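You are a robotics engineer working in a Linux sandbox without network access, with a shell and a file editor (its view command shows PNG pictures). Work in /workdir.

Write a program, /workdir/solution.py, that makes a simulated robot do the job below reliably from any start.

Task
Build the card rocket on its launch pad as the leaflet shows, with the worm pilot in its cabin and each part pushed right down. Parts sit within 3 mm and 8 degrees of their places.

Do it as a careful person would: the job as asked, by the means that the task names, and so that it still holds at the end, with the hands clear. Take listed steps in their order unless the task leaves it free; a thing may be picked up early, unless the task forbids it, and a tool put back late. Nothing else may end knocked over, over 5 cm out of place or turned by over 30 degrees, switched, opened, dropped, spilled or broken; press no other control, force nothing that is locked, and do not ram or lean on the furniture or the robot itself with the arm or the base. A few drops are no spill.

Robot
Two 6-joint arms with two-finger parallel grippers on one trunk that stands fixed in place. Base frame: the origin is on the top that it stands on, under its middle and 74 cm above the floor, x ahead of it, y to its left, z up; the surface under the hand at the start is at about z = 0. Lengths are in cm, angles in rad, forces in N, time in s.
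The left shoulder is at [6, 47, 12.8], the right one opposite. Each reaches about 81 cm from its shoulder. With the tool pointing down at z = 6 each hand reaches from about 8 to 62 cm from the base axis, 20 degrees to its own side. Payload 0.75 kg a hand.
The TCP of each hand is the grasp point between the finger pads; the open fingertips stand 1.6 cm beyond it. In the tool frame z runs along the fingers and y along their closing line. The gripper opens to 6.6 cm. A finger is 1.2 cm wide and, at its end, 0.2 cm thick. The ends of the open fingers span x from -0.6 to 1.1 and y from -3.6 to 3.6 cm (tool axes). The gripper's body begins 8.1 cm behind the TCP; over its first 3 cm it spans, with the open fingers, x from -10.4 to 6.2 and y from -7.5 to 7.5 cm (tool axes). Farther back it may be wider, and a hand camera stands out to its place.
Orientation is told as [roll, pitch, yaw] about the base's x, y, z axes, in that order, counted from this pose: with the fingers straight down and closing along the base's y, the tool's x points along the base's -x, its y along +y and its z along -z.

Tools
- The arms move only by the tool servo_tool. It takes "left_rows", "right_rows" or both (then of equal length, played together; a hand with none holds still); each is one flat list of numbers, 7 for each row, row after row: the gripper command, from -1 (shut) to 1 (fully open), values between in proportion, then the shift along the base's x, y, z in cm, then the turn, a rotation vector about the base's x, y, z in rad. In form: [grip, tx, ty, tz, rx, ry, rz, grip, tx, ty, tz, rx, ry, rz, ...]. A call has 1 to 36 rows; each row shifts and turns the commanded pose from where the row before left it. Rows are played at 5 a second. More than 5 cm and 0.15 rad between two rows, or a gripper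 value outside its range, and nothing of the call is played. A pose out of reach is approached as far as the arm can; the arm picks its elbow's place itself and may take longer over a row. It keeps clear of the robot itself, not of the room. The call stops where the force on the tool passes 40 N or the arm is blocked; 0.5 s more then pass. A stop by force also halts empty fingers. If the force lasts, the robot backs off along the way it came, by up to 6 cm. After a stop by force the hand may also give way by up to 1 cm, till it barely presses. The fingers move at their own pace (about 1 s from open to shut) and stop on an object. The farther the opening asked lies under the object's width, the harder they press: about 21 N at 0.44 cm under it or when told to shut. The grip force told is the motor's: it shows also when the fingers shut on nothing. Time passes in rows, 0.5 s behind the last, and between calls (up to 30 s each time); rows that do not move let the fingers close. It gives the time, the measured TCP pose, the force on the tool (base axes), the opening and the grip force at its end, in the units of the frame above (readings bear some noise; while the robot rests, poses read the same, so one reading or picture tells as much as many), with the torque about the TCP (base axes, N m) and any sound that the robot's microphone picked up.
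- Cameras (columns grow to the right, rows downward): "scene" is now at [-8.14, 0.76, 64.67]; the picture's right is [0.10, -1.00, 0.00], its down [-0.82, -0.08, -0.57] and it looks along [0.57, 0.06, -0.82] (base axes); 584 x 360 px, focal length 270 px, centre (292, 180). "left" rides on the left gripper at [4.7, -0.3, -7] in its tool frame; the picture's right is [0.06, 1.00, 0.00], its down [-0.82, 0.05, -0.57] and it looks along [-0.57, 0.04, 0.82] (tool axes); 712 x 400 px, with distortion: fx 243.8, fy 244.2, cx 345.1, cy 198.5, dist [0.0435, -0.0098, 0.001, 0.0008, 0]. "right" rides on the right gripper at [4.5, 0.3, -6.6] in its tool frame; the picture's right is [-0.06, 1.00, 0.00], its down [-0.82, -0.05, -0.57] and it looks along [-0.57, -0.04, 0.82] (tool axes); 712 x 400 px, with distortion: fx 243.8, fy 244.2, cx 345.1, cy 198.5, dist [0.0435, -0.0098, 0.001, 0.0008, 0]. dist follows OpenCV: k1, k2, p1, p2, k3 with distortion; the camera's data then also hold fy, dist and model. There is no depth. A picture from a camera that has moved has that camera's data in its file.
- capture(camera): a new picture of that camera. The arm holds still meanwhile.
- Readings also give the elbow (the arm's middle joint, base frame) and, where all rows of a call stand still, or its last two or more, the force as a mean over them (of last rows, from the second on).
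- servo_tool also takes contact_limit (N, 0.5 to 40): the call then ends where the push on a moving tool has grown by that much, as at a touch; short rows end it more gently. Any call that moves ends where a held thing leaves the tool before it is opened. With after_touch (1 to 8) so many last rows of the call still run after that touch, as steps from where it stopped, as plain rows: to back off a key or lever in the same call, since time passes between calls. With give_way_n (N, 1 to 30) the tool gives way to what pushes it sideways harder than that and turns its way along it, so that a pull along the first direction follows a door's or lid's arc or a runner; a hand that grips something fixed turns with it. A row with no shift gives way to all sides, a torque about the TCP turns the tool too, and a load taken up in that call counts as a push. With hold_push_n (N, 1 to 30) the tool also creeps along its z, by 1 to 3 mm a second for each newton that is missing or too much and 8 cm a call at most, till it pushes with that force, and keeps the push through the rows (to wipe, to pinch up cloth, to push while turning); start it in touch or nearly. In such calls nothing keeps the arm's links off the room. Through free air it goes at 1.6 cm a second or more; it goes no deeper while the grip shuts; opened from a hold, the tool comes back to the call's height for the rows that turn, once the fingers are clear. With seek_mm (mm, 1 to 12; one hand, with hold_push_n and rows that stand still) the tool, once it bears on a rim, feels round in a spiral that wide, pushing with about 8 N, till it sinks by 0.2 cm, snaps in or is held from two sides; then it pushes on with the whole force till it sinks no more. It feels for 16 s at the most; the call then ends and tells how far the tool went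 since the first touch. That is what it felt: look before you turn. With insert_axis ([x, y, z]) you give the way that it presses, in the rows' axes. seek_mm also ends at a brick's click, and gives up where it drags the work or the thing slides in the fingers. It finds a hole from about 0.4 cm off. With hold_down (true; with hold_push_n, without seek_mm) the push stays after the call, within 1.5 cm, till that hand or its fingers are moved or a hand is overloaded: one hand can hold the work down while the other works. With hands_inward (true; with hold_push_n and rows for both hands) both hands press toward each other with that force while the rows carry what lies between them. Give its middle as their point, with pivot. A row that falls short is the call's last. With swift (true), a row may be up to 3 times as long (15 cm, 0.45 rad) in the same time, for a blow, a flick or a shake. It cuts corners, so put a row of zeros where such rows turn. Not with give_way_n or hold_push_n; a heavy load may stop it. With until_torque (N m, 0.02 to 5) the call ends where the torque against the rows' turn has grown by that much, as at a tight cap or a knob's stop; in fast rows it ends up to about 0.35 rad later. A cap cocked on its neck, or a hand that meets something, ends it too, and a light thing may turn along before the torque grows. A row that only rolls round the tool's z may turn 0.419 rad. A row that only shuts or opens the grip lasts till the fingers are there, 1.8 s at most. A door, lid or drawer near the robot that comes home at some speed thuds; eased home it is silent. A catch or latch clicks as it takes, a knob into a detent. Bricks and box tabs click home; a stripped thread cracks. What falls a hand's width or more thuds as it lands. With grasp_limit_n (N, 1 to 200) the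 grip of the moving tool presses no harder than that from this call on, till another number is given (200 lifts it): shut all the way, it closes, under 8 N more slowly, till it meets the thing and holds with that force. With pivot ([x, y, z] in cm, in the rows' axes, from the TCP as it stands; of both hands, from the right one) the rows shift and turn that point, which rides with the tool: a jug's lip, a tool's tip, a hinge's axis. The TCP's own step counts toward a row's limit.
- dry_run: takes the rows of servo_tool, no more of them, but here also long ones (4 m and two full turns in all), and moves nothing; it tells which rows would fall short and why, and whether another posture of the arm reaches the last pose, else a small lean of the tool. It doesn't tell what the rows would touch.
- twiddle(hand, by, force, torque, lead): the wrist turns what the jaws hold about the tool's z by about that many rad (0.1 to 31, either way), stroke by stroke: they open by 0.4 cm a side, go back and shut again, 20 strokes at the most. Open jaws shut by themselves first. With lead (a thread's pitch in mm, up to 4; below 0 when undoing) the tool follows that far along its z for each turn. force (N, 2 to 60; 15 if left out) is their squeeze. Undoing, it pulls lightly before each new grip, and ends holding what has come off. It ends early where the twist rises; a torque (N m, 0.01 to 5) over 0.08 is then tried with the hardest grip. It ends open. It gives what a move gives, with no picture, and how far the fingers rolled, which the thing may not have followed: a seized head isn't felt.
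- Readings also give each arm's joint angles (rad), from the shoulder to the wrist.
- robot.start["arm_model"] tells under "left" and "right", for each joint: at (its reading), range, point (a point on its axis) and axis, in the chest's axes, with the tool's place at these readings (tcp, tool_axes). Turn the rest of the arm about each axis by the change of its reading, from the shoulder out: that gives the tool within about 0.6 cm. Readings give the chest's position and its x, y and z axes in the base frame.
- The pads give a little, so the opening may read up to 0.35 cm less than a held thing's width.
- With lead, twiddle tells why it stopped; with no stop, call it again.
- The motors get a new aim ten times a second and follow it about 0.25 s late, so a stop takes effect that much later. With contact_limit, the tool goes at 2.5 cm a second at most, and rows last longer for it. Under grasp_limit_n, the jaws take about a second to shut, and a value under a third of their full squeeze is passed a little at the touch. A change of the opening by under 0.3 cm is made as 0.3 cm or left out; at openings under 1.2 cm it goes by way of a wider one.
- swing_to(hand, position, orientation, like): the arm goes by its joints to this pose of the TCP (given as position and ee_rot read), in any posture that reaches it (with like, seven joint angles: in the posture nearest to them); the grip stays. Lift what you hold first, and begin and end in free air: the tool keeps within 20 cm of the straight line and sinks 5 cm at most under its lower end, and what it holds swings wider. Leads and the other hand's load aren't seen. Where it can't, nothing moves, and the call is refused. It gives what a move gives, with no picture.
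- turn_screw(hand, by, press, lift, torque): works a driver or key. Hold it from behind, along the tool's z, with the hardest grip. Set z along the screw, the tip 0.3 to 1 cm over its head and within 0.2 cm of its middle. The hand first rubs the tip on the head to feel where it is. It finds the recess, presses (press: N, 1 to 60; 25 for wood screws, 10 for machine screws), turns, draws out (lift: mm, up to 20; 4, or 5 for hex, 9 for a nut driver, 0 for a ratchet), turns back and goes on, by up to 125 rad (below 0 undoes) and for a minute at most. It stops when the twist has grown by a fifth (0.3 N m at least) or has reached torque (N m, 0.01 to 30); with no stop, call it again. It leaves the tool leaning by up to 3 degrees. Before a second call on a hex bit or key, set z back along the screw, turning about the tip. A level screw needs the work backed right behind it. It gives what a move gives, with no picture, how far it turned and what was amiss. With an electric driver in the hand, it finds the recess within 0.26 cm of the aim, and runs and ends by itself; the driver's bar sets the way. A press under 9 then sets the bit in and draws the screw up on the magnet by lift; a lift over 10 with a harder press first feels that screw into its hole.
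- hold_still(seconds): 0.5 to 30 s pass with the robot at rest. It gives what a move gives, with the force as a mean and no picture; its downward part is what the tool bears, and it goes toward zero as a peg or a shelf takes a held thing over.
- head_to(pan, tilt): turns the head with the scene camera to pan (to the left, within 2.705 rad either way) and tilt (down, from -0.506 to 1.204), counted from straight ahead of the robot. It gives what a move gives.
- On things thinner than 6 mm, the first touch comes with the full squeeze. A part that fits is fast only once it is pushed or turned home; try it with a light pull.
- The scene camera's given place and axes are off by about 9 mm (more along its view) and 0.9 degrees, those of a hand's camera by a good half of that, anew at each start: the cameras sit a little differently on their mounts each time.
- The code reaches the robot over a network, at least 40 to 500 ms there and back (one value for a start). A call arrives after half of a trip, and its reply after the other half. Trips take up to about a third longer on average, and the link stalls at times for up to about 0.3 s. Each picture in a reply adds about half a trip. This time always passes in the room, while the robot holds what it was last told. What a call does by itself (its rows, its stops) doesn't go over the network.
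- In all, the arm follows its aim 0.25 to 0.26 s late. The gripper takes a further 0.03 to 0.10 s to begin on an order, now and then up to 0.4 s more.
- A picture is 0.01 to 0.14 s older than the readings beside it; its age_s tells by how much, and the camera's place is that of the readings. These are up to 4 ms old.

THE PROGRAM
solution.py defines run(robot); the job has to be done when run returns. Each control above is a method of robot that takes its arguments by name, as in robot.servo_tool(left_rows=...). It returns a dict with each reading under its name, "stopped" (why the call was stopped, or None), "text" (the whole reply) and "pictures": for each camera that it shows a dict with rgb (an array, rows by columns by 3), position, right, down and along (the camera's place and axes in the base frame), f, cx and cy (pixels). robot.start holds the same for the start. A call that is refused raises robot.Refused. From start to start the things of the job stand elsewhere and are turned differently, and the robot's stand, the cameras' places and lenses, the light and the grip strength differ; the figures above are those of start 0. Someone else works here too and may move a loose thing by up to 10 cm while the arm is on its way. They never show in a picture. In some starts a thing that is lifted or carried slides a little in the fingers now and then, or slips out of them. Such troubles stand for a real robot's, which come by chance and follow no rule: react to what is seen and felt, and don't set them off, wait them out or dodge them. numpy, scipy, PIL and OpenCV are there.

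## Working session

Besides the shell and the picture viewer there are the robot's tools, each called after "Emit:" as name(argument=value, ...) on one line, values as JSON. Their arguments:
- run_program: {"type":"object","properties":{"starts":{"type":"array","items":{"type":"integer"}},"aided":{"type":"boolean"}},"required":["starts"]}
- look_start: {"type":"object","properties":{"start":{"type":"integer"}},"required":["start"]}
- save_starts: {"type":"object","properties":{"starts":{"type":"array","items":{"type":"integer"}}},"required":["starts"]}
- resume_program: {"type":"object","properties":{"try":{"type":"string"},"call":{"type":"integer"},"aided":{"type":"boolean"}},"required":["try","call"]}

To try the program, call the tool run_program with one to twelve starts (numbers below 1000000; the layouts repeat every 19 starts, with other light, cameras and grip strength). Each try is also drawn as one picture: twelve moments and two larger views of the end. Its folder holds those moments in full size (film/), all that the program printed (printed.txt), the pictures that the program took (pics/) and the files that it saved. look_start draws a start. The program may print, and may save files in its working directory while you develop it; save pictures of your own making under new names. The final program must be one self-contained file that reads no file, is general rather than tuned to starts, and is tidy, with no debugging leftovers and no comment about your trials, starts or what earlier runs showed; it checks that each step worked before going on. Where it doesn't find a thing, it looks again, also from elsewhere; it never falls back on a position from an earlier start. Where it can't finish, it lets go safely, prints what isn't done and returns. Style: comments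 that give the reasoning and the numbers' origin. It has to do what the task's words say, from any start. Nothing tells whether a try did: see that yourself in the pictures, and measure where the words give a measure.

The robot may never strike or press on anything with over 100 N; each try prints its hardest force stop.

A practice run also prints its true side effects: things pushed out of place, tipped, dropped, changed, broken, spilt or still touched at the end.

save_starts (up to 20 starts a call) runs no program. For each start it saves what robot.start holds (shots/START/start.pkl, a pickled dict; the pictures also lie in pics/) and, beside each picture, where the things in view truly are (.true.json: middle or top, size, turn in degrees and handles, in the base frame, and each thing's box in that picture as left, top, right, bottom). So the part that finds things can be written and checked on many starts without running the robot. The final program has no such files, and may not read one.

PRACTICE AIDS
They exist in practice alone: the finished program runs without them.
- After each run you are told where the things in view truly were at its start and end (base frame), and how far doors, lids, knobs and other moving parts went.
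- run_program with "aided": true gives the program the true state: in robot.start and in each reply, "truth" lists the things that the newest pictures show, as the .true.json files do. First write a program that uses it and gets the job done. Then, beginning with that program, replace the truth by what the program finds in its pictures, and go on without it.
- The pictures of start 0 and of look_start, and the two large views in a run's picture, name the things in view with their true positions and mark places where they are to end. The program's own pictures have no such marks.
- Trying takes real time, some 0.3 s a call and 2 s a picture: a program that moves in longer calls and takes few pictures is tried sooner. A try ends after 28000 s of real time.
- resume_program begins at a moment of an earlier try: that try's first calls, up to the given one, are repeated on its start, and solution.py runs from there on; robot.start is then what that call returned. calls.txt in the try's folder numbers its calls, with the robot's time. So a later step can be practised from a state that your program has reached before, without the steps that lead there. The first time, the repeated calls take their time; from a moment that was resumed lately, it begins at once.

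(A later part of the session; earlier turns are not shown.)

```bash
cd /workdir/dev; cat p5_arm.py
```

```text
# ---------------------------------------------------------------- arms

DOWN = np.diag([-1.0, 1.0, -1.0])       # tool axes at roll = pitch = yaw = 0
JOINTS = [0, 1, 3, 4, 5, 6]             # the third of the seven readings is a dummy
FULL_OPENING = 6.6
PINCH = np.array([0.25, 0.0, 1.2])      # the fingers toe in, so they bear here, near their tips
# Friction keeps each joint this far behind its command: half the slack measured on reversing it.
TRAIL = np.array([0.003, 0.019, 0.007, 0.004, 0.003, 0.004])


class Trouble(Exception):
    """A step did not work."""


def tool_pose(at, yaw, lean, roll=0.0):
    """The tool pointing down, leant so that the fingers reach out along the yaw."""
    return pose(turn(yaw * Z) @ turn(-lean * Y) @ turn(roll * X) @ DOWN, at)


def between(A, B, share):
    g = gap(A, B) * share
    return pose(turn(g[3:]) @ A[:3, :3], A[:3, 3] + g[:3])


def box_points(low, high, step):
    """Points on the faces of a box, at most `step` apart."""
    axes = [np.linspace(a, b, math.ceil((b - a) / step) + 1) for a, b in zip(low, high)]
    points = np.array(list(itertools.product(*axes)))
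    return points[((points == low) | (points == high)).any(1)]


def finger_points():
    corners = np.array([[(x, y, z) for x in (x0, (x0 + x1) / 2, x1) for y in (y0, y1)]
                        for z, x0, x1, y0, y1 in WHOLE_FINGER])
    return np.concatenate([np.linspace(a, b, 6).reshape(-1, 3)
                           for a, b in zip(corners, corners[1:])])


HAND_POINTS = np.concatenate([box_points(*box, 2.6) for box in HAND_BOXES])
FINGER_POINTS = finger_points()


def hand_points(opening):
    finger = FINGER_POINTS + opening / 2 * Y
    return np.concatenate([finger, finger * [1, -1, 1], HAND_POINTS])


class Arm:
    """One arm. Its `joints` and poses are true ones: the readings plus calibrated offsets."""

    def __init__(self, robot, side):
        self.robot, self.side = robot, side
        start = robot.start
        model = start["arm_model"][side]
        chest = pose(np.array(start["chest axes"]).T, start["chest position"])
        self.rest = np.array(model["at"])[JOINTS]
        self.limits = np.array(model["range"])[JOINTS]
        self.axes = unit(np.array(model["axis"])[JOINTS]) @ chest[:3, :3].T
        self.points = apply(chest, np.array(model["point"])[JOINTS])
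        self.rest_tool = chest @ pose(
            Rotation.from_matrix(np.array(model["tool_axes"]).T).as_matrix(), model["tcp"])
        self.shoulder = self.points[1]
        self.wrist = apply(inverse(self.rest_tool), self.points[4])     # in tool axes
        self.offsets, self.mount_error = np.zeros(6), np.zeros(6)
        self.lag = np.zeros(6)          # command minus reading
        self.grip = 1.0
        self.load = None                # the part that it holds, and that part's pose in the tool
        self.attempts = 0               # to put this load in its place
        self.hear(start)
        self.first_view = View(start["pictures"][side])
        self.given_mount = inverse(self.chain(self.read)[0]) @ self.first_view.pose
        # High up beside the board it is out of the head camera's and the other arm's way.
        aside = self.shoulder * [1, 0.7, 0] + [22, 0, 24]
        self.parked = self.posture(tool_pose(aside, self.azimuth(aside), 0.1))

    def links(self, joints):
        """The tool's pose, each joint's axis and a point on each axis."""
        R, shift, axes, points = np.eye(3), np.zeros(3), [], []
        for axis, point, angle in zip(self.axes, self.points, joints - self.rest):
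            axes.append(R @ axis)
            points.append(R @ point + shift)
            R = R @ turn(axis * angle)
            shift = points[-1] - R @ point
        return pose(R, shift) @ self.rest_tool, np.array(axes), np.array(points)

    def chain(self, joints):
        """The tool's pose, and the matrix that turns joint steps into its shift and turn."""
        T, axes, points = self.links(joints)
        return T, np.vstack([np.cross(axes, T[:3, 3] - points).T, axes.T])

    def solve(self, T, joints):
        """The joint angles near the given ones that put the tool at T, or None."""
        for _ in range(25):
            here, slopes = self.chain(joints)
            miss = gap(here, T)
            if length(miss[:3]) < 1e-3 and length(miss[3:]) < 1e-4:
                return joints
            step = np.linalg.lstsq(slopes, miss, rcond=None)[0]
            joints = joints + step * min(1, 0.5 / np.abs(step).max())
        return None

    def azimuth(self, point):
        return heading(point - self.shoulder)

    def stretch(self, T):
        """Shoulder to wrist; the arm is straight at 60.6."""
        return length(apply(T, self.wrist) - self.shoulder)

    def posture(self, T, near=None):
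        """Joint angles for a pose, well within reach and the joints' ranges, or None."""
        if not 16 < self.stretch(T) < 58.5:
            return None
        seed = near
        if near is None:
            swung = wrap(self.azimuth(apply(T, self.wrist)) - self.azimuth(self.points[4]))
            seed = np.array([self.rest[0] + swung * self.axes[0, 2], 0.0, 1.5, 0.0, 1.4, 0.0])
            seed[5] = -gap(self.chain(seed)[0], T)[3:] @ T[:3, 2]
        joints = self.solve(T, seed)
        if joints is None:
            return None
        if near is None:
            if joints[4] < 0:
                joints = joints * [1, 1, 1, 1, -1, 1] + [0, 0, 0, math.pi, 0, math.pi]
            joints = wrap(joints)
        return joints if self.leeway(joints) > 0 else None

    def leeway(self, joints):
        """How far a posture is from the stops and from where control is lost.

        That is with the elbow straight, the wrist's two rolls in line or the wrist over the waist.
        """
        inside = np.minimum(joints - self.limits[:, 0], self.limits[:, 1] - joints).min()
        outward = length((self.links(joints)[2][4] - self.shoulder)[:2])
        return min(inside - 0.1, joints[2] - 0.5, joints[4] - 0.25, (outward - 10) / 30)

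    def room(self, joints, points, solids):
        """How far the forearm, and points that ride with the tool, stay from solids."""
        T, _, hinges = self.links(joints)
        return min(clearance(apply(T, points), solids),
                   clearance(np.linspace(hinges[2], hinges[4], 7), solids) - LIMB)

    def solids(self, joints=None):
        T, _, hinges = self.links(self.joints if joints is None else joints)
        forearm = hinges[4] - hinges[2]
        return hand_solids(T) + [box(pose(turn(swing(Z, forearm)), hinges[2]),
                                     [-LIMB, -LIMB, 0], [LIMB, LIMB, length(forearm)])]

    def hear(self, reply):
        def reading(name):
            return np.array(reply[f"{self.side}_{name}"], float)
        T = pose(Rotation.from_euler("xyz", reading("ee_rot")).as_matrix() @ DOWN,
                 reading("position"))
        # Angles read in steps of 0.1 degree (0.0005 rad rms), the position in steps of 0.1 mm.
        joints = reading("joint angles")[JOINTS]
        here, slopes = self.chain(joints)
        sureness = np.repeat([0.1, 1.0], 3)
        self.read = joints + np.linalg.lstsq(
            np.vstack([slopes * sureness[:, None], np.eye(6)]),
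            np.r_[gap(here, T) * sureness, np.zeros(6)], rcond=None)[0]
        self.opening, self.force = float(reading("opening")), reading("wrist_force")

    @property
    def joints(self):
        return self.read + self.offsets

    @property
    def tool(self):
        return self.chain(self.joints)[0]

    @property
    def mount(self):
        return self.given_mount @ nudge(self.mount_error)

    def fingers(self, T, shapes=FINGERS):
        return [(shape, T @ pose(at=side * self.opening / 2 * Y))
                for shape, side in zip(shapes, (1, -1))]

    def look(self):
        """A picture from the hand's camera, with the readings and the tool's pose for it."""
        view = View(self.robot.capture(camera=self.side)["pictures"][self.side],
                    self.first_view.white)
        view.read = self.solve(view.pose @ inverse(self.given_mount), self.read)
        view.tool = self.chain(view.read + self.offsets)[0]
        view.pose = view.tool @ self.mount
        view.fingers = self.fingers(inverse(self.mount))
        return view

    def play(self, commands, **options):
        """Send the command through true joint positions."""
        poses = [self.chain(q - self.offsets)[0] for q in [self.joints + self.lag] + commands]
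        rows = []
        for A, B in zip(poses, poses[1:]):
            step = gap(A, B)
            count = math.ceil(max(length(step[:3]) / 4.9, length(step[3:]) / 0.148, 1))
            rows += [[float(self.grip)] + (step / count).tolist()] * count
        for begin in range(0, len(rows), 36):
            flat = [value for row in rows[begin:begin + 36] for value in row]
            reply = self.robot.servo_tool(**{f"{self.side}_rows": flat}, **options)
            self.hear(reply)
            reason = reply["stopped"] or "out of reach" * ("out of reach" in reply["text"])
            if reason:
                self.lag = np.zeros(6)  # the robot has taken its command back to where it is
                # A part that the fingers only press on counts as held, and is meant to stay.
                if self.load or "left the tool" not in reason:
                    raise Trouble(f"the {self.side} arm stopped ({reason})")
                return self.play(commands[-1:], **options)
        self.lag = commands[-1] - self.joints

    def follow(self, path):
        """Go through joint positions, leading each joint by its trail."""
        self.lag = lead = np.clip(self.lag, -TRAIL, TRAIL)
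        commands = []
        for before, q in zip([self.joints] + path, path):
            step = q - before
            lead = lead + (np.sign(step) * TRAIL - lead) * np.minimum(np.abs(step) / 0.001, 1)
            commands.append(q + lead)
        self.play(commands)
        self.lag = lead                 # what it misses by beyond that is sag, and stays

    @staticmethod
    def sweep(stops):
        """Joint positions on straight lines between stops, about 3 cm of the tool's way apart."""
        path = []
        for a, b in zip(stops, stops[1:]):
            count = math.ceil(max(np.abs((b - a) / [0.06, 0.06, 0.08, 0.12, 0.12, 0.13]).max(), 1))
            path += list(np.linspace(a, b, count + 1)[1:]) + [b]    # a pause keeps the corner
        return path[:-1]

    def move(self, goal, pace=1.5):
        """Take the tool along a straight line, by `pace` cm a row."""
        start, path = self.tool, [self.joints]
        step = gap(start, goal)
        count = math.ceil(max(length(step[:3]) / pace, length(step[3:]) / 0.08, 1))
        for k in range(1, count + 1):
            path.append(self.solve(between(start, goal, k / count), path[-1]))
            if path[-1] is None:
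                raise Trouble(f"the {self.side} arm cannot reach that far")
        self.follow(path[1:])

    def steer(self, shifts, turns=0 * Z, point=PINCH):
        """Shift the command, and turn it about a point. Sideways the tool follows to 0.5 mm."""
        T, slopes = self.chain(self.joints)
        shifts, turns = np.atleast_2d(shifts, turns)
        steps = np.hstack([shifts - np.cross(turns, T[:3, :3] @ point), turns])
        self.play(list(self.joints + self.lag + np.linalg.solve(slopes, steps.T).T))

    def miss(self, goal, point):
        return apply(goal, point) - apply(self.tool, point)

    def settle(self, goal, within, point=PINCH):
        """Bring a point of the tool down on its goal, never up: the shoulder has 2 cm of slack."""
        self.move(shifted(goal, np.clip(-self.miss(goal, point)[2], 0.25, 0.8) * Z), 0.6)
        for _ in range(10):
            if self.force[2] > 12:      # the joints' friction alone reads up to 9 N
                raise Trouble(f"something is in the {self.side} hand's way")
            miss = self.miss(goal, point)
            miss[2] = np.clip(miss[2], -0.3, 0)
            if length(miss * [1, 1, 0.4]) < within:
                break
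            self.steer(miss)
        LOG('settled', self.miss(goal, point), gap(self.tool, goal)[3:])

    def wiggle(self, along, across, twist):
        """Once round a small ellipse, twisting to and fro, so that what has caught slips in."""
        angles = np.linspace(0, 2 * math.pi, 13)[:, None]
        self.steer(np.vstack([np.sin(angles) * along + np.cos(angles) * across, 0 * Z]),
                   np.vstack([np.sin(2 * angles) * twist * Z, 0 * Z]))

    def push_down(self, goal, point, guided, wiggle=None, firm=3):
        """Go down till a goal is reached or `firm` steps have been blocked, then ease off.

        Below the height `guided` the work itself leads the tool, so it is hardly steered.
        """
        blocks, easy, miss = 0, self.lag, self.miss(goal, point)
        wiggles = [wiggle] * 2 if wiggle else []
        for _ in range(40):
            # A push of 10 N bends the wrist by 2 degrees, which would wedge a tube. Tilts under
            # 0.012 are left alone, as the joints move in steps of half that.
            tilt = gap(self.tool, goal)[3:] * [1, 1, 0]
            self.steer((1.0 if -miss[2] > guided else 0.3) * miss * [1, 1, 0] - 0.3 * Z,
                       0.7 * tilt * (length(tilt) > 0.012), point)
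            before, miss = miss, self.miss(goal, point)
            # The joints stick for some steps in free air too, but then the force reads under
            # 5 N. Each step against something solid adds about 3 N.
            force, sank = self.force[2], miss[2] - before[2] > 0.08
            blocked = force >= (9 if sank else 5)
            blocks = blocks + 1 if blocked else 0 if sank else blocks
            if force < 5:
                easy = self.lag
            LOG('push', blocks, miss, gap(self.tool, goal)[3:], self.force)
            if miss[2] > (-0.15 if blocks else 0.2) or blocks >= firm or force > 5 + 3.5 * firm:
                break
            if blocked and wiggles:
                self.wiggle(*wiggles.pop())
                LOG('push', 9, self.miss(goal, point), gap(self.tool, goal)[3:], self.force)
        self.play([self.joints + easy])

    def set_opening(self, width, **options):
        self.grip = np.clip(2 * width / FULL_OPENING - 1, -1, 1)
        self.play([self.joints + self.lag] * 3, **options)
```

```bash
cd /workdir/dev; cat p9_job.py; cat final.py; cat mk.sh; cat e7.py e11.py
```

```text
# ---------------------------------------------------------------- building

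LIGHT_GRIP = 10         # holds every round part, and does not squash the card tubes
FIRM_GRIP = 200         # for the cards: held by their faces they take no harm, but swing easily


class Builder(Planner):
    """Takes each part, brings it over the rocket and pushes it home."""

    @staticmethod
    def feel_load(arm):
        if arm.opening < 0.1:           # a card reads 0.2
            part, arm.load = arm.load[0], None
            part.pose = None
            raise Trouble(f"the {part.name} has slipped out of the fingers")

    @staticmethod
    def slid(held):
        """Where a load may be: as it was, or slid or swung between the fingers."""
        return [turned(shifted(held, along * Z), pitch * Y, PINCH)
                for along, pitch in [(0, 0), (0.6, 0), (0, 0.25), (0, -0.25), (-0.6, 0)]]

    def check_load(self, arm):
        """See how a part sits in the fingers."""
        self.feel_load(arm)
        part, held = arm.load
        if not part.round:
            return                      # its own camera sees a card edge on
        view, tries = arm.look(), []
        for T in self.slid(held):
            body = Body(part.shape, view.tool @ T, loose(0.3, 0.12, yaw=0.1 * part.marked))
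            fit = Fit([view], [body], reaches=(12, 8, 5, 3, 2, 2))
            tries.append((fit.found(body), inverse(view.tool) @ fit.pose(body)))
            if tries[-1][0] > 0.7:
                break
        share, now = max(tries, key=first)
        LOG('in hand', part.name, share, apply(now, part.pinch * Z) - apply(held, part.pinch * Z), gap(held, now)[3:], arm.opening)
        if share > 0.4:
            arm.load = part, now

    def pick(self, arm, part, grasp):
        part.tried.append((arm, part.pose @ grasp))
        self.park(self.other(arm))
        arm.set_opening(opening_for(part))
        joints = arm.posture(part.pose @ grasp)
        self.go(arm, arm.posture(part.pose @ grasp @ pose(at=-BACK_OFF * Z), joints))
        # A last look, in this arm's own reckoning: the part may have been moved meanwhile.
        view = arm.look()
        for earlier in part.views:
            earlier.spread = AGREEMENT
        body = Body(part.shape, part.pose,
                    loose(0.3, 0.05, yaw=0.1 * (part.marked or not part.round)))
        fit = Fit([view] + part.views, [body], self.bodies([part]), spacing=2.0)
        LOG('hover', fit.found(body, view), gap(part.pose, fit.pose(body)))
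        if fit.found(body, view) < 0.4:
            raise Trouble(f"the {part.name} is no longer where it was")
        part.pose, part.views = fit.pose(body), []
        if part.rack is None:
            part.rack = part.pose
        take = part.pose @ grasp
        arm.move(take @ pose(at=-2 * Z))
        arm.settle(take, 0.08)
        arm.set_opening(0, grasp_limit_n=LIGHT_GRIP if part.round else FIRM_GRIP)
        LOG('took', arm.miss(take, PINCH), arm.opening)
        if not max(part.width - 0.6, 0.1) < arm.opening < part.width + 0.4:
            arm.set_opening(opening_for(part))
            raise Trouble(f"the fingers did not get the {part.name}")
        # The fingers centre what they shut on, and turn a card square to them.
        held = inverse(arm.tool) @ part.pose
        held = turned(held, gap(held, inverse(grasp))[3:] * [1, 0, not part.round], PINCH)
        arm.load, arm.attempts = (part, shifted(held, -apply(held, part.pinch * Z)[1] * Y)), 0
        arm.move(shifted(arm.tool, self.rise(part, part.pose) * Z), 0.6)
        self.check_load(arm)

    @staticmethod
    def let_go(arm):
        part, held = arm.load
        part.pose, arm.load = arm.tool @ held, None
        arm.set_opening(opening_for(part))
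        arm.move(arm.tool @ pose(at=-BACK_OFF * Z), 1.0)

    def set_aside(self, part):
        """Put a part down on the table so that it can be taken anew."""
        plan = self.detour(part)
        if not plan:
            raise Trouble(f"the {part.name} cannot be turned the right way")
        _, arm, grasp, place = plan
        LOG('aside', part.name, arm.side, plan[0], 'put', (place @ grasp)[:3, 2], (place @ grasp)[:3, 0], 'at', place[:3, 3], place[:3, 2])
        if not arm.load:
            self.pick(arm, part, grasp)
        self.park(self.other(arm))
        self.go(arm, arm.posture(shifted(place, 3 * Z) @ grasp))
        self.check_load(arm)
        goal = place @ inverse(arm.load[1])
        arm.settle(shifted(goal, (0.6 if part.round else 1.5) * Z), 0.1)   # the racks are 1.1 deep
        arm.push_down(goal, PINCH, 0.3)
        self.let_go(arm)

    def bring(self, arm, put):
        """Carry the load over the rocket, with the other hand's camera watching from the side."""
        part, watcher = arm.load[0], self.other(arm)
        seat = self.pad.pose @ part.seat
        joint = apply(seat, (min(part.touch, 3) + 1) * Z)
        self.park(watcher)
        self.go(arm, arm.posture(shifted(put, self.rise(part, seat) * Z)))
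        self.check_load(arm)
        watcher.set_opening(FULL_OPENING)
        # It looks along the closing line, which is across the carrying hand's own line of sight.
        if not self.aim(watcher, joint, 18, watcher.azimuth(joint), 0.85,
                        more=arm.solids(arm.posture(put, arm.joints)), facing=put[:3, 1]):
            raise Trouble(f"the {watcher.side} camera cannot get a view of the rocket")

    def pair_of_views(self, arm):
        own, side = arm.look(), self.other(arm).look()
        side.spread = AGREEMENT
        return own, side

    def measure(self, arm, views, part, guesses):
        """Fit the rocket, and a part near one of some poses, in both hands' pictures.

        Returns the part's pose, and that of its seat with the least turn, as this arm reckons.
        """
        hiding = [Body(FITTINGS, self.board), Body(HAND, views[0].tool)]
        hiding += [Body(*finger) for finger in arm.fingers(views[0].tool)]
        pad = Body(self.pad.plain, self.pad.pose, loose(0.3, 0.005, yaw=0.02))
        rocket = [pad] + [Body(built.shape, built.pose, carrier=pad) for built in self.built]
        top, tries = rocket[-1], []
        if self.built:
            top.spread = loose(0.06, 0.005)
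        for T in guesses:
            body = Body(part.shape, T, loose(0.3, 0.08, yaw=0.08 * bool(part.period)),
                        carrier=None if arm.load else pad)
            # A card can swing in its own plane, but the fingers or the slot keep it in that plane.
            if not part.round:
                body.spread[[1, 3, 5]] = (0.3, 0.015, 0.015) if arm.load else (0.01, 0.003, 0.003)
            fit = Fit(views, rocket + [body], hiding, reaches=(10, 6, 4, 2, 2))
            tries.append((fit.found(body), fit, body))
            LOG('measure', *['%.2f/%d' % (fit.found(b, v), len(fit.hits(b, v))) for b in (pad, top, body) for v in views], 'pad', gap(self.pad.pose, fit.pose(pad)), 'part', gap(T, fit.pose(body)), 'side', gap(views[1].pose, fit.pose(views[1]))[:3])
            if min(fit.found(body, view) for view in views) > 0.7:
                break
        share, fit, body = max(tries, key=first)
        DEBUG(fit)
        if max(fit.found(pad), fit.found(top)) < 0.5:
            raise Trouble("the rocket is no longer where it was")
        if arm.load and fit.found(top) < 0.25 and len(fit.hits(top)) > 60:
            raise Trouble(f"the {self.built.pop().name} has come off the rocket")
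        if share < 0.4:
            raise Trouble(f"the {part.name} cannot be made out over the rocket")
        seat = fit.pose(pad) @ part.seat
        if self.built and self.built[-1].round:
            seat[:2, 3] = apply(fit.pose(top), self.built[-1].middle)[:2]
        self.move_pad(fit.pose(pad))
        return fit.pose(body), part.nearest(seat, fit.pose(body))

    def take_aim(self, arm):
        """The tool's pose that puts its load in its seat, from a look at both."""
        self.feel_load(arm)
        part, held = arm.load
        views = self.pair_of_views(arm)
        guesses = [views[0].tool @ T for T in self.slid(held)]
        guesses += [shifted(guesses[0], rise * Z) for rise in (0.7, 1.4)]   # if it has caught
        now, seat = self.measure(arm, views, part, guesses)
        arm.load = part, inverse(views[0].tool) @ now
        LOG('slide', part.name, apply(arm.load[1], part.pinch * Z) - apply(held, part.pinch * Z), gap(held, arm.load[1])[3:])
        return seat @ inverse(arm.load[1])

    def insert(self, arm, put):
        """Line the load up over the rocket and push it home; if it catches, lift and aim anew."""
        part = arm.load[0]
        arm.attempts += 1
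        self.bring(arm, put)
        x, y, _ = (self.pad.pose @ part.seat)[:3, :3].T
        # A card catches at the slot's ends; the slit tube unless it is square to the cards.
        wiggle = 0.25 * x, 0.25 * y, 0.04 * (part.paint == BLUE)
        if not part.round:
            wiggle = 0.45 * x, 0, 0
        catch, pushes, pushed = part.touch, 0, False
        for looks in range(14):
            goal = self.take_aim(arm)
            foot = arm.load[1][:3, 3]
            miss, askew = arm.miss(goal, foot), length(gap(arm.tool, goal)[3:])
            LOG('off', miss, gap(arm.tool, goal)[3:])
            height = -miss[2]
            if pushed:
                # Past the lead-in, what is still high is better pressed than held.
                entered = height < min(part.touch - 0.5, 0.6) and (part.round or pushes > 2)
                if askew < 0.08 and (height < 0.2 or entered):
                    return self.let_go(arm)
                catch, pushed = min(height + 0.6, part.touch), False
                if part.round or askew > 0.08:
                    catch = part.touch
                arm.move(shifted(arm.tool, (catch + 1.1 - height) * Z), 0.6)
            # The lead-ins are 2 mm wide; steering takes out what is left of that.
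            elif height > catch + 1.4 or length(miss[:2]) > 0.15 or askew > 0.025 + 0.004 * looks:
                arm.settle(shifted(goal, (catch + 0.8) * Z), 0.06, foot)
            else:
                # The orange card only passes the red one at first; they lock at 2.4.
                arm.push_down(goal, foot, min(part.touch - 0.3, 2.1), wiggle)
                pushes, pushed = pushes + 1, True
        raise Trouble(f"the {part.name} does not go in")

    def misfit(self, arm, part):
        """How a part that was let go is off its place: its middle's shift, its tilt and turn."""
        home = part.nearest(self.pad.pose @ part.seat, part.pose)
        guesses = [home, part.pose] + [shifted(home, share * part.touch * Z) for share in (0.5, 1)]
        part.pose, seat = self.measure(arm, self.pair_of_views(arm), part, guesses)
        off = inverse(seat) @ part.pose
        spun = heading(off[:, 0])
        LOG('placed', part.name, apply(off, part.middle) - part.middle, math.degrees(tilt_of(off)), math.degrees(spun), TRUE(self, part))
        return apply(off, part.middle) - part.middle, tilt_of(off), abs(spun)

    def press(self, arm, part, height, firm):
        """Press a round part down by a height, with the fingertips parted to centre on its top."""
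        top, room = apply(part.pose, 2 * part.half[2] * Z), self.room_for(arm)
        poses = [tool_pose([0, 0, 0], yaw, lean) for yaw in np.arange(24) * math.pi / 12
                 for lean in np.arange(-2, 7) * 0.1]
        poses = [shifted(T, top - apply(T, PINCH)) for T in poses]
        for T in sorted(poses, key=lambda T: effort(arm, T) + 0.1 * length(gap(T, arm.tool)[3:])):
            joints = arm.posture(T @ pose(at=-4 * Z))
            if joints is not None and arm.posture(T, joints) is not None and room(joints) > 1.5:
                break
        else:
            raise Trouble(f"no room to press the {part.name} down")
        arm.set_opening(min(1.25 * part.half[0], 3.0))
        self.go(arm, joints)
        arm.settle(shifted(T, 0.8 * Z), 0.1)
        # They bear 1 cm inside a tube, and 1.7 cm below the cone's tip. Much farther on they
        # would be sliding off the cone, and tipping the rocket.
        depth = 2.1 + height
        arm.push_down(shifted(T, -depth * Z), PINCH, depth - 0.5, firm=firm)
        # Left as they are, they would be wedged there and take the part along.
        arm.set_opening(2.0 if part.hollow else FULL_OPENING)
        arm.move(shifted(T, Z), 0.6)
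        arm.move(T @ pose(at=-3 * Z))
        arm.set_opening(FULL_OPENING)

    def seat(self, arm, part):
        """See that a part is right down and square; press it if it is not."""
        shift, tilt, spun = self.misfit(arm, part)
        for firm in (5, 8):
            # A tilt in a part that bears others moves the cone by up to 3 mm for each degree.
            down = shift[2] < 0.1 and (tilt < 0.018 or part.paint in (GREEN, RED))
            entered = shift[2] < part.touch - 0.3 and tilt < 0.1 and spun < 0.1
            if part.round and entered and not down:
                self.press(arm, part, shift[2], firm)
                shift, tilt, spun = self.misfit(arm, part)
        # 3 mm and 8 degrees are allowed; the rest is for the error of measuring.
        if length(shift) > 0.26 or tilt > 0.08 or spun > 0.1:
            raise Trouble(f"the {part.name} does not sit right")
        part.pose = part.nearest(self.pad.pose @ part.seat, part.pose)
        self.built.append(part)

    def advance(self):
        """Put the next part on the rocket, or at least get it into a pose from which that works."""
        part = self.parts[len(self.built)]
        for arm in self.arms:
            if arm.load and (arm.load[0] is not part or arm.attempts > 1):
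                self.set_aside(arm.load[0])
        self.update(self.look_round())
        if not self.holder(part):
            self.locate(part)
        plan = self.plan(part, self.seats(part))
        if not plan:
            return self.set_aside(part)
        _, arm, grasp, place = plan
        LOG('plan', part.name, arm.side, plan[0], 'put', (place @ grasp)[:3, 2], (place @ grasp)[:3, 0], 'at', place[:3, 3])
        if not arm.load:
            self.pick(arm, part, grasp)
        self.insert(arm, place @ grasp)
        self.seat(arm, part)

    def withdraw(self, arm):
        """After trouble, get clear: with a load straight up, without one back along the fingers."""
        arm.play([arm.joints + arm.lag] * 3)
        if arm.load:
            self.attempt(self.feel_load, arm)
        room = self.room_for(arm)
        for _ in range(5):
            goal = shifted(arm.tool, 2 * (Z if arm.load else -arm.tool[:3, 2]))
            joints, now = arm.solve(goal, arm.joints), room(arm.joints)
            if now > 1.5 or joints is None or room(joints) < now - 0.2:
                return
            arm.move(goal, 0.7)

    def attempt(self, step, *args):
        try:
            step(*args)
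        except (Trouble, self.robot.Refused) as trouble:
            print(f"Setback: {trouble}.")
            LOG('TROUBLE', trouble)
            return False
        return True

    def get_clear(self):
        for arm in self.arms:
            self.attempt(self.withdraw, arm)

    def build(self):
        for pan in (0.3, -0.3, 0.0):
            if self.attempt(self.prepare):
                break
            self.get_clear()
            self.robot.head_to(pan=pan, tilt=0.95)
        else:
            return
        best, rounds = 0, 0
        while len(self.built) < len(self.parts) and rounds < 8:
            if not self.attempt(self.advance):
                self.get_clear()
            best, rounds = (len(self.built), 0) if len(self.built) > best else (best, rounds + 1)

    def finish(self):
        """Put down whatever is still held, take the hands away and tell what is left."""
        for arm in self.arms * 3:
            if arm.load and not self.attempt(self.set_aside, arm.load[0]):
                self.get_clear()
        for arm in self.arms:
            self.attempt(self.park, arm)
        missing = [part.name for part in self.parts[len(self.built):]]
        print(f"Not in place: {', '.join(missing)}." if missing else "The rocket is built.")


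def run(robot):
    builder = Builder(robot)
    builder.build()
    builder.finish()
#!/bin/bash
# mk.sh experiment.py : pieces + recorder + experiment -> solution.py
cd /workdir/dev; cat p[0-9]_*.py rec.py "$@" > ../solution.py; python3 -c "import ast;ast.parse(open('../solution.py').read())"
def TRUE(S,part):
    T={}
    for n,kw,r in S.robot.log[-8:]:
        if r.get('truth'): T=r['truth']
    pad=[t for t in T if t['name']=='launch pad']; ts=[t for t in T if t['name'] in part.name]
    if not pad or not ts: return None
    return [((np.array(t['centre'])-pad[0]['centre']-part.seat[:3,3]-part.middle+[0,0,1.5]).round(2).tolist(),t['yaw']-pad[0]['yaw'],t['tilt']) for t in ts]
def run(robot):
    robot=Rec(robot)
    try:
        S=Builder(robot); S.build(); S.finish(); LOG('BUILT',len(S.built))
    except Exception:
        import traceback; LOG(traceback.format_exc())
    finally: robot.save()
def _tinit(self,*a):
    import traceback
    Exception.__init__(self,*a); LOG('  raised in',' > '.join(f.name for f in traceback.extract_stack()[-6:-1]))
Trouble.__init__=_tinit
# experiment: the first grasp of each round part goes to a stale place
_pick=Builder.pick; _g=np.random.default_rng()
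def _stale(self,arm,part,grasp):
    if part.tried or not part.round: return _pick(self,arm,part,grasp)
    T=part.pose@grasp; half=opening_for(part)/2
    off=T[:3,1]*[1,1,0]*_g.choice([-1,1])*(half+_g.uniform(-1,1)*min(part.half[0],2.2))+T[:3,0]*[1,1,0]*_g.uniform(-.7,.7)
    LOG('STALE',part.name,off)
    def move(goal,*a): del arm.move; arm.move(shifted(goal,off),*a)
    def settle(goal,*a): del arm.settle; arm.settle(shifted(goal,off),*a)
    arm.move,arm.settle=move,settle
    try: return _pick(self,arm,part,grasp)
    finally: arm.__dict__.pop('move',0); arm.__dict__.pop('settle',0)
Builder.pick=_stale
```

```bash
cd /workdir/dev; cat p7_see.py p8_plan.py
```

```text
# ---------------------------------------------------------------- finding things

SEEN = 0.6                      # the share of its outline that shows that a thing is there
AGREEMENT = loose(0.2, 0.007)   # of two camera poses, after the calibration


class Survey(Room):
    """Calibrates the arms and cameras on the pad, and finds the things."""

    def __init__(self, robot):
        super().__init__(robot)
        self.head_error = pose()        # the head camera's true pose in its given one

    def look_round(self):
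        for arm in self.arms:
            self.park(arm)
        view = View(self.robot.capture(camera="scene")["pictures"]["scene"])
        view.pose = view.pose @ self.head_error
        return view

    def overviews(self):
        """Pictures of the table: the head's, then the hands', which see behind things."""
        yield self.look_round()
        for (x, y), arm in itertools.product([(0, 5), (-8, 25), (-28, 18)], self.arms):
            spot = apply(self.board, [x, math.copysign(y, arm.shoulder[1]), 0])
            self.park(self.other(arm))
            if self.aim(arm, spot, 28, arm.azimuth(spot), 0.4, margin=4):
                yield arm.look()

    def bodies(self, without=()):
        """All that is known and can hide something."""
        return [Body(FITTINGS, self.board)] + [Body(thing.plain, thing.pose)
                                               for thing in self.things(without)]

    def find_board(self, view):
        """The mat is the largest green patch. The leaflet hides its far edge."""
        green = cv2.morphologyEx((view.likeness[MAT] > 0.5).astype(np.uint8), cv2.MORPH_CLOSE,
                                 np.ones((3, 3)))
        count, labels, stats, _ = cv2.connectedComponentsWithStats(green)
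        if count < 2:
            raise Trouble("the board is not in sight")
        pixels = np.argwhere(labels == 1 + stats[1:, cv2.CC_STAT_AREA].argmax())[:, ::-1]
        rays, eye = view.rays(pixels) @ view.pose[:3, :3].T, view.pose[:3, 3]
        points = eye + rays * (MAT_TOP - eye[2]) / rays[:, 2:]
        yaw = wrap(math.radians(cv2.minAreaRect(points[:, :2].astype(np.float32))[2]), math.pi / 2)
        low, high = np.percentile(points @ turn(yaw * Z), [0.5, 99.5], axis=0)
        T = pose(turn(yaw * Z)) @ pose(at=[low[0] + MAT_HALF[0], (low[1] + high[1]) / 2, 0])
        mat = Body(MAT_SHAPE, T, loose(2.0, 0, yaw=0.05, rise=0))
        fit = Fit([view], [mat], [Body(FITTINGS, T, carrier=mat)], reaches=(8, 6, 5, 4))
        self.board = fit.pose(mat)

    def likely_spots(self, thing, view):
        """The free places on the table where the view shows most of a thing's colour."""
        like = np.clip(5 * view.likeness[thing.paint] - 4, 0, 1)
        if thing.paint == WHITE:        # so is the table, but it is plain
            grey = view.rgb.mean(2)
            like = like * np.clip(np.abs(grey - cv2.GaussianBlur(grey, (0, 0), 2)) / 12, 0, 1)
        grid = np.stack(np.meshgrid(np.arange(-3, 62.0), np.arange(-45, 46.0), 0), -1)[:, :, 0]
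        grid[..., 2] = self.floor(grid, thing) + min(thing.half[2], 2.4)
        seen = apply(inverse(view.pose), grid)
        heat = cv2.remap(cv2.GaussianBlur(like, (0, 0), 1.5), view.project(seen).astype(np.float32),
                         None, cv2.INTER_LINEAR) * (seen[..., 2] > 5)
        # What is known already may have the same colour: the leaflet's drawings above all.
        lit = heat > 0.02
        known = [(body.shape, inverse(view.pose) @ body.pose) for body in self.bodies([thing])]
        depth, paint = cast(known + view.fingers, seen[lit] / seen[lit][:, 2:])
        heat[lit] *= (depth > seen[lit][:, 2]) & (paint != thing.paint)
        heat = cv2.GaussianBlur(heat, (0, 0), 0.5 * thing.half[0])
        peaks = (heat == cv2.dilate(heat, np.ones((7, 7)))) & (heat > max(0.03, 0.3 * heat.max()))
        return grid[peaks][np.argsort(-heat[peaks])][:6]

    def stood(self, thing, R, ray_from, ray_to):
        """The pose at which a thing so turned rests with its middle on a ray."""
        rise = -((thing.plain.points - thing.middle) @ R[2]).min()
        centre = ray_to
        for _ in range(2):
            share = (self.floor(centre, thing) + rise - ray_from[2]) / (ray_to[2] - ray_from[2])
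            centre = ray_from + share * (ray_to - ray_from)
        return pose(R, centre - R @ thing.middle)

    def refit(self, thing, T, views, reaches=(8, 5, 3, 2, 2)):
        """Fit a thing that rests near a pose: the share of its outline found, and its pose."""
        if thing is self.pad:
            spread = loose(1.0, 0, yaw=0.1, rise=0)
        else:
            spread = loose(0.5, 0.15, yaw=0 if thing.round else 0.1)
        body = Body(thing.plain, T, spread)
        fit = Fit(views, [body], self.bodies([thing]), reaches, spacing=2.0)
        share = min(fit.found(body, view) for view in views)
        for view in views:
            view.pose = fit.pose(view)
        return share, fit.pose(body)

    def search_at(self, thing, view, spot):
        """Try each way of resting near a spot: the share found and the pose of the best."""
        hiding, eye, tries = self.bodies([thing]), view.pose[:3, 3], []
        for R in thing.attitudes(heading(self.board[:, 0])):
            T, merit = slide_over(view, thing.plain, self.stood(thing, R, eye, spot), hiding, 3)
            tries.append((merit, self.stood(thing, R, eye, apply(T, thing.middle))))
        reach = round(2 + 0.5 * view.focal[0] / length(spot - eye))     # half a centimetre
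        # Far off, several ways look alike; upright is the likeliest.
        tries.sort(key=lambda entry: -entry[0] - 0.15 * (tilt_of(entry[1]) < 0.1))
        return max((self.refit(thing, T, [view], (reach, 3, 2, 2)) for _, T in tries[:5]),
                   key=lambda entry: entry[0] + 0.2 / reach * math.cos(tilt_of(entry[1])))

    def could_be(self, thing, T):
        """Whether a pose is free for a thing: not inside another, nor in or behind the leaflet."""
        taken = [other.solid() for other in self.things([thing]) if other not in self.built]
        leaflet = box(self.board @ LEAFLET, [-1, -21, -2], [30, 21, 40])
        return clearance(apply(T, [thing.middle]), taken + self.fixtures() + [leaflet]) > 0

    def unhidden(self, thing, T, view):
        """The share of a thing's outline that other things leave in sight."""
        body = Body(thing.plain, T)
        shown, whole = (len(Fit([view], [body], hiding, reaches=(2,)).hits(body))
                        for hiding in (self.bodies([thing]), ()))
        return shown / max(whole, 1)

    def search(self, thing, view):
        """The poses at which a view may show a thing, the likeliest first."""
        # Nothing else has the pilot's green, but its edges hardly show on the mat.
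        finds, needed = [], 0.2 if thing.paint == GREEN else 0.5
        for rank, spot in enumerate(self.likely_spots(thing, view)):
            share, T = self.search_at(thing, view, spot)
            share *= min(1, 1.5 * self.unhidden(thing, T, view))    # a sliver fits any edge
            LOG('  spot', thing.name, spot, share, apply(T, thing.middle))
            if share > needed and self.could_be(thing, T):
                finds.append((share - 0.03 * rank, T))
        return [T for _, T in sorted(finds, key=first, reverse=True)]

    def gone(self, thing, view):
        if thing.pose is None:
            return True
        share, T = self.refit(thing, thing.pose, [view], (3, 2, 2))
        LOG('  there', thing.name, share, apply(T, thing.middle) - thing.centre)
        # The head camera places the pad to 2 mm, the small parts to 5 mm.
        limit = 0.5 if thing is self.pad else 1.0
        return share < SEEN or length(apply(T, thing.middle) - thing.centre) > limit

    def update(self, view):
        """See where the pad and the loose parts are now; somebody may have moved them."""
        if self.gone(self.pad, view):
            self.find_pad(view)
        lost = {part: part.pose for part in self.parts[len(self.built):]
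                if not self.holder(part) and self.gone(part, view)}
        for part in lost:
            part.pose = None
        # The cabin comes last, as it is the likeliest to be mistaken. What shows nowhere may
        # just be hidden, so the arms go on keeping clear of its place.
        for part in sorted(lost, key=lambda part: part.paint == WHITE):
            part.pose = next(iter(self.search(part, view)), lost[part])

    def move_pad(self, T):
        """The pad stands at a new place on the mat, and the rocket with it."""
        yaw = heading(T[:, 0])
        if self.pad.pose is not None:
            before = heading(self.pad.pose[:, 0])
            yaw = before + wrap(yaw - before, self.pad.period)
        T = pose(turn(yaw * Z), [T[0, 3], T[1, 3], MAT_TOP])
        for part in self.built:
            part.pose = T @ inverse(self.pad.pose) @ part.pose
        self.pad.pose = T

    def find_pad(self, head_view):
        for view in itertools.chain([head_view], self.overviews()):
            for T in self.search(self.pad, view):
                return self.move_pad(T)
        raise Trouble("the launch pad is not in sight")

    @staticmethod
    def fit_fingers(arm):
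        """Where the camera sits on the hand, from the fingers: it is off by up to 2 cm."""
        view, fits = arm.first_view, []
        bodies = [Body(*finger) for finger in arm.fingers(pose(), FINGER_ENDS)]
        view.spread = loose(0.4, 0.01, rise=0.8)
        for along in (-1.6, -0.8, 0, 0.8, 1.6):
            view.pose = arm.given_mount @ pose(at=along * Z)
            fit = Fit([view], bodies, reaches=(16, 12, 8, 5, 3, 2))
            fits.append((np.mean([fit.found(body) for body in bodies]), fit.pose(view), fit.normal))
        share, mount, normal = max(fits, key=first)
        LOG('fingers', arm.side, share, gap(pose(), inverse(arm.given_mount) @ mount))
        if share < 0.4:
            mount, normal = arm.given_mount, np.eye(6)
        return (gap(pose(), inverse(arm.given_mount) @ mount),
                np.linalg.cholesky(normal).T / view.spread)

    def sight_pad(self, view):
        """The pad's pose in a hand camera's view, or None."""
        hiding, tries = self.bodies([self.pad]), []
        # Before the calibration it shows up to 4 cm and 0.09 rad from where it is expected.
        for reach, yaw in itertools.product((3, 5), (0, -0.04, 0.04, -0.08, 0.08)):
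            T = slide_over(view, self.pad.plain, turned(self.pad.pose, yaw * Z), hiding, reach)[0]
            body = Body(self.pad.plain, T, loose(1.0, 0.05))
            fit = Fit([view], [body], hiding, reaches=(12, 8, 5, 3, 2, 2))
            tries.append((fit.found(body), fit.pose(body)))
            if tries[-1][0] > 0.8:
                break
        share, T = max(tries, key=first)
        LOG('sight', share, len(tries), gap(self.pad.pose, T))
        return inverse(view.pose) @ T if share > SEEN else None

    @staticmethod
    def ripple(view, seen):
        """How stripy the pad's top is 3 cm behind its middle, for each way that it may face."""
        side = np.r_[np.arange(-6.5, -1, 0.25), np.arange(1, 6.5, 0.25)]     # beside the slot
        strip = np.stack(np.meshgrid(side, np.linspace(-3.6, -2.4, 5), PAD_HEIGHT), -1)[:, :, 0]
        greys = [view.colours(view.project(apply(T, strip))).mean(2)
                 for T in spins(seen, math.pi / 2)]
        return np.median(np.abs(np.diff(greys, axis=1)), axis=(1, 2))

    def adjust(self, sightings, mounts):
        """Find the joint offsets, camera mounts and pad pose that explain the sightings best."""
        before = self.pad.pose

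        def misses(x):
            for arm, values in zip(self.arms, x[3:].reshape(2, 12)):
                arm.offsets, arm.mount_error = values[:6].copy(), values[6:].copy()
            self.pad.pose = before @ pose(turn(x[2] * Z), [x[0], x[1], 0])
            return np.array([gap(arm.chain(read + arm.offsets)[0] @ arm.mount @ seen,
                                 self.pad.pose) for arm, read, seen in sightings])

        def residuals(x):
            # Sightings repeat to about 0.7 mm and 0.004 rad; offsets are a few degrees at most.
            return np.concatenate(
                [(misses(x) / np.repeat([0.07, 0.004], 3)).ravel()]
                + [np.r_[arm.offsets / 0.04, 0.5 * sureness @ (arm.mount_error - mount)]
                   for arm, (mount, sureness) in zip(self.arms, mounts)])
        x = np.concatenate([np.zeros(3)] + [np.r_[a.offsets, a.mount_error] for a in self.arms])
        left = misses(least_squares(residuals, x, loss="soft_l1", x_scale="jac", max_nfev=12).x)
        # All else was placed by the head camera as the pad was, so it moves along.
        change = self.pad.pose @ inverse(before)
        self.board = change @ self.board
        for part in self.things([self.pad]):
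            part.pose = change @ part.pose
        return left

    def calibrate_arms(self, mounts):
        """The joints read off by fixed angles. Views of the pad from all round tell them.

        Returns the sum of the pad's ripples in these views.
        """
        sightings, ripple = [], np.zeros(4)
        for arm in self.arms:
            for k, (distance, yaw, lean, roll) in enumerate([
                    (32, 0, 0.4, 0), (26, 0.7, 0.3, 0.25), (28, 0.3, 0.85, -0.1),
                    (22, -0.3, 0.7, 0.3), (24, -0.8, 0.3, -0.25), (21, 0, 0.1, 0),
                    (34, 0.1, 0.6, -0.35)]):
                top = apply(self.pad.pose, PAD_HEIGHT * Z)
                # Till the first views are in, the hand may be 5 cm from where it seems to be.
                if not self.aim(arm, top, distance, arm.azimuth(top) + yaw, lean, roll,
                                margin=max(6 - 2 * k, 3)):
                    continue
                view = arm.look()
                seen = self.sight_pad(view)
                if seen is not None:
                    sightings.append((arm, view.read, seen))
                    ripple += self.ripple(view, seen)
                    misses = self.adjust(sightings, mounts)
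            self.park(arm)
            if sum(entry[0] is arm for entry in sightings) < 6:
                raise Trouble("the launch pad was not where it had been seen")
        LOG('calib', len(sightings), np.abs(misses).max(0), misses.std(0))
        LOG('offsets', *[np.degrees(arm.offsets) for arm in self.arms])
        if np.abs(misses[:, :3]).max() > 0.4:
            raise Trouble("the views of the launch pad do not agree")
        return ripple

    def calibrate_head(self, view, change):
        """Set the head camera right by the pad, whose place the hands have changed."""
        given = view.pose
        view.pose, view.spread = change @ given, loose(1.5, 0.02, rise=3.0)
        pad, mat = Body(self.pad.plain, self.pad.pose), Body(MAT_SHAPE, self.board)
        mat.spread = loose(1.0, 0, yaw=0.03, rise=0)
        hiding = [Body(FITTINGS, self.board, carrier=mat)] + self.bodies([self.pad])[1:]
        fit = Fit([view], [pad, mat], hiding, reaches=(6, 4, 4, 3, 3, 2, 2), spacing=2.0)
        LOG('head', fit.found(pad), fit.found(mat), gap(given, fit.pose(view)))
        self.head_error, self.board = inverse(given) @ fit.pose(view), fit.pose(mat)

    def orient_pad(self, ripple):
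        """Turn the pad's y to its front, where the pilot faces in the leaflet.

        Only the wood tells that. Standing square before the leaflet, the pad has its grain from
        left to right, with close stripes behind the middle and a broad plain band in front.
        """
        LOG('grain', ripple)
        self.pad.pose = spins(self.pad.pose, math.pi / 2)[ripple.argmax()]

    def prepare(self):
        """Find the board and the things on it, and calibrate both arms and all three cameras."""
        mounts = [self.fit_fingers(arm) for arm in self.arms]
        for arm, (mount, _) in zip(self.arms, mounts):
            arm.offsets, arm.mount_error = np.zeros(6), mount
        self.head_error, self.pad.pose = pose(), None
        view = self.look_round()
        self.find_board(view)
        self.update(view)
        pad_seen = self.pad.pose
        ripple = self.calibrate_arms(mounts)
        self.calibrate_head(view, self.pad.pose @ inverse(pad_seen))
        if self.gone(self.pad, self.look_round()):
            raise Trouble("the launch pad was moved while the hands looked at it")
        self.orient_pad(ripple)

    @staticmethod
    def spin(part, T, views, hiding):
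        """Turn a round part about its axis till its slits, windows or eyes are where they show."""
        paints = sorted([part.paint, WHITE if part.faced else ANY])

        def merit(angle):
            body = Body(part.shape, T @ pose(turn(angle * Z)))
            fit = Fit(views, [body], hiding, reaches=(2,), spacing=1.5)
            return sum((outline.weight[(np.sort(outline.paints) == paints).all(1)] - 0.2).sum()
                       for outline in fit.outlines)
        angles = np.arange(0, part.period, min(0.15, part.period / 16))
        merits = np.array([merit(angle) for angle in angles])
        LOG('spin', part.name, merits.max() - np.median(merits), merits.round().astype(int).tolist())
        return T @ pose(turn(angles[merits.argmax()] * Z))

    def inspect(self, part):
        """Look at a part closely from two sides. False if it is not where it was seen."""
        T, views, hiding = part.pose, [], self.bodies([part])
        arm = min(self.arms, key=lambda arm: length(arm.shoulder - part.centre))
        self.park(self.other(arm))
        arm.set_opening(FULL_OPENING)
        # From the robot's side first, where the cards in their racks show their faces.
        side = math.copysign(1, arm.shoulder[1])
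        for distance, yaw, lean in ((20, 0.8 * side, 0.5), (17, -0.4 * side * part.round, 0.3)):
            spot = apply(T, part.middle)
            if not self.aim(arm, spot, distance, arm.azimuth(spot) + yaw, lean):
                return False
            views.append(arm.look())
            if len(views) == 2:
                views[0].spread = AGREEMENT
                share, T = self.refit(part, T, views)
            else:
                # It most likely rests on the table; if not, it may be as it was last seen.
                tries = [] if self.on_rocket(T) else [self.search_at(part, views[0], spot)]
                T = slide_over(views[0], part.plain, T, hiding, 1.5)[0]
                share, T = max(tries + [self.refit(part, T, views)],
                               key=lambda entry: min(entry[0], 0.75))
            LOG('inspect', part.name, share, apply(T, part.middle), math.degrees(tilt_of(T)))
            # Many things in the room are white or grey, so those parts must match better.
            if share < (0.65 if part.paint in (WHITE, GREY) else 0.5) or not self.could_be(part, T):
                return False
        if part.marked:
            T = self.spin(part, T, views, hiding)
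        # The pilot's face may have been turned away, so it gets a look from where it seems to be.
        if part.faced and tilt_of(T) < 0.5 and self.aim(arm, spot, 14, heading(-T[:, 0]), 0.3):
            views[1].spread = AGREEMENT
            views.append(arm.look())
            T = self.spin(part, self.refit(part, T, views)[1], views, hiding)
        part.pose, part.views = T, views
        return True

    def whereabouts(self, part):
        """Poses at which a part may be: as last seen, fallen into place, as seen from elsewhere."""
        if part.pose is not None:
            yield part.pose
        if part.tried:
            yield self.pad.pose @ part.seat
        for view in self.overviews():
            part.pose = None
            yield from self.search(part, view)[:2]

    def locate(self, part):
        """Find a part's exact pose."""
        for part.pose in self.whereabouts(part):
            if self.inspect(part):
                return
        part.pose = None
        raise Trouble(f"the {part.name} is not in sight")


# ---------------------------------------------------------------- choosing grasps

BACK_OFF = 6.0          # along the fingers: their tips are then clear of the tallest part
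MOST_EFFORT = 1.8       # at both ends of a way together: two leans of about 50 degrees


def opening_for(part):
    return min(part.width + 2.2, FULL_OPENING)


def effort(arm, T):
    """How awkward poses are; the best points down, a little outward, on a bent arm."""
    x, y, z, at = np.moveaxis(T[..., :3, :], -1, 0)
    stretch = np.linalg.norm(at + T[..., :3, :3] @ arm.wrist - arm.shoulder, axis=-1)
    out = unit((at - arm.shoulder) * [1, 1, 0])
    cost = (((z - unit(0.2 * out - Z)) ** 2).sum(-1) + 0.06 * (1 + (x * out).sum(-1)) ** 2
            + 2 * y[..., 2] ** 2 + np.maximum(stretch - 54, 0) ** 2 / 100)
    possible = (z[..., 2] < -0.5) & (np.abs(y[..., 2]) < 0.4) & (16 < stretch) & (stretch < 58.5)
    return np.where(possible, cost, np.inf)


class Planner(Survey):
    """Chooses the arm and the grasp with which a part goes from where it is to a place."""

    def grasps(self, part, start):
        """Poses of the tool in a part's frame: across it, and pitched about the closing line."""
        if part.round:
            # One of them closes level, however the part is tilted.
            yaws, offsets = heading(start[2, :3]) + np.arange(24) * math.pi / 12, [0]
        else:
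            # The second card is held beside its middle, for the fingers to pass the first.
            yaws, offsets = [0, math.pi], [-2.0, 2.0] if self.built else [0]
        pitched = [tool_pose([0, 0, 0], 0, pitch) @ pose(at=-PINCH)
                   for pitch in np.arange(-31, 32) * 0.1]
        return np.concatenate([pose(turn(yaw * Z), offset * X + part.pinch * Z) @ pitched
                               for yaw in yaws for offset in offsets])

    def seats(self, part):
        """The poses in which a part is right down in its place."""
        return spins(self.pad.pose @ part.seat, part.period or math.pi / 6)

    def rise(self, part, place):
        """How far a part must be lifted from a place to be clear of all that is there."""
        if not self.on_rocket(place):
            return 3.0
        tops = [built.seat[2, 3] + 2 * built.half[2] for built in self.built]
        return max([PAD_HEIGHT] + tops) - part.seat[2, 3] + 2.0

    def tightness(self, arm, part, place, grasp):
        """How little room the open hand has at a place, backed off from it and lifted from it."""
        T, points, joints, room = place @ grasp, hand_points(opening_for(part)), None, np.inf
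        rocket = self.built if self.on_rocket(place) else []
        other = self.other(arm)
        solids = self.obstacles([part] + rocket) + other.solids(other.parked)
        for U in (T, T @ pose(at=-BACK_OFF * Z), shifted(T, self.rise(part, place) * Z)):
            joints = arm.posture(U, joints)
            if joints is None:
                return np.inf
            # Brushing the table does no harm, and the hand sees its height well.
            room = min(room, arm.room(joints, points, solids),
                       clearance(apply(U, points), self.ground()) + 0.5)
        # At the rocket the hand knows its place best, so it may come closer.
        points = apply(T, np.concatenate([points, hand_points(part.width)]))
        room = min(room, 3 * clearance(points, [built.solid() for built in rocket]))
        return max(2 - room, 0) ** 2 / 4 if room > 0.5 else np.inf

    def options(self, arm, part, places, start):
        """The effort, grasp and index of the place for each way that an arm may manage."""
        if start is None:
            grasps, costs = inverse(arm.load[1])[None], np.zeros(1)
        else:
            grasps = self.grasps(part, start)
            costs = effort(arm, start @ grasps)
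        usable = costs < np.inf
        if part.faced and self.on_rocket(places[0]):
            # Only with its face to the hand's camera can the pilot's turn be measured well.
            usable &= grasps[:, 0, 0] > (0.7 if start is None else 0.85)
        grasps = grasps[usable]
        costs = costs[usable, None] + effort(arm, np.array(places) @ grasps[:, None])
        for grasp, row in zip(grasps, costs):
            # A way that has been tried in vain gives way to others.
            worn = start is not None and sum(
                used is arm and length(gap(T, start @ grasp)[3:]) < 0.3 for used, T in part.tried)
            for k in np.flatnonzero(row < MOST_EFFORT):
                yield row[k] + 0.2 * worn, grasp, k

    def plan(self, part, places, start=None, onward=None, known=None):
        """The cost, arm, grasp and place of the best way to one of some places, or None.

        `onward` tells what it costs to go on from each place; `known` keeps the tightness of the
        tool's poses from one plan to the next.
        """
        holder = self.holder(part) if start is None else None
        start = part.pose if start is None and not holder else start
        onward, known = onward or [0] * len(places), {} if known is None else known
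        options = [(cost + onward[k], arm, grasp, places[k])
                   for arm in ([holder] if holder else self.arms)
                   for cost, grasp, k in self.options(arm, part, places, start)]
        best = (np.inf,)
        for cost, arm, grasp, place in sorted(options, key=first):
            if cost >= best[0]:
                break
            ends = {(arm, np.rint(50 * end @ grasp).astype(int).tobytes()): end
                    for end in ([place] if holder else [start, place])}
            for key in sorted(ends, key=lambda key: key not in known):
                if key not in known and cost < best[0]:
                    known[key] = self.tightness(arm, part, ends[key], grasp)
                cost += known.get(key, 0)
            best = min(best, (cost, arm, grasp, place), key=first)
        return best if best[1:] else None

    def rests(self, part, now, tilt):
        """Poses with a tilt, in all directions, at the free spots on the mat and before it."""
        spots = apply(self.board, [(x, y, 0) for x in (-31, -21, -15, -9, -3)
                                   for y in range(-18, 19, 6)])
        solids = self.obstacles([part])
        # The diameter that is level now stays so, as the fingers close along it.
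        R = turn(-max(tilt, 1e-4) * Y) @ turn(-heading(now[2, :3]) * Z)
        return [self.stood(part, T[:3, :3] @ R, spot + Z, spot) for spot in spots
                if clearance([spot + 2 * Z], solids) > length(part.half) + 1.5
                for T in spins(pose(), math.pi / 6)]

    def detour(self, part):
        """The best plan to put a part aside so that it can be taken anew, or None."""
        if not part.round:
            return None if part.rack is None else self.plan(part, spins(part.rack, math.pi))
        holder = self.holder(part)
        now = holder.tool @ holder.load[1] if holder else part.pose
        # Two leans of the hand make up a right angle. The lying cone is then still 18 degrees
        # from upright, and rights itself; it would topple at 38.
        standing = self.rests(part, now, (part.lying - math.pi / 2) * (tilt_of(now) > 1))
        # What lies the wrong way round cannot be stood up in one go; it is first laid down anew.
        lying = self.rests(part, now, part.lying)
        goals, onward, known = self.seats(part), None, {}
        for places in filter(None, (standing, lying)):
            onward = [(self.plan(part, goals, T, onward, known) or [np.inf])[0] for T in places]
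            plan, goals = self.plan(part, places, None, onward, known), places
            if plan:
                return plan
        return self.plan(part, standing + lying) if holder and standing else None
```

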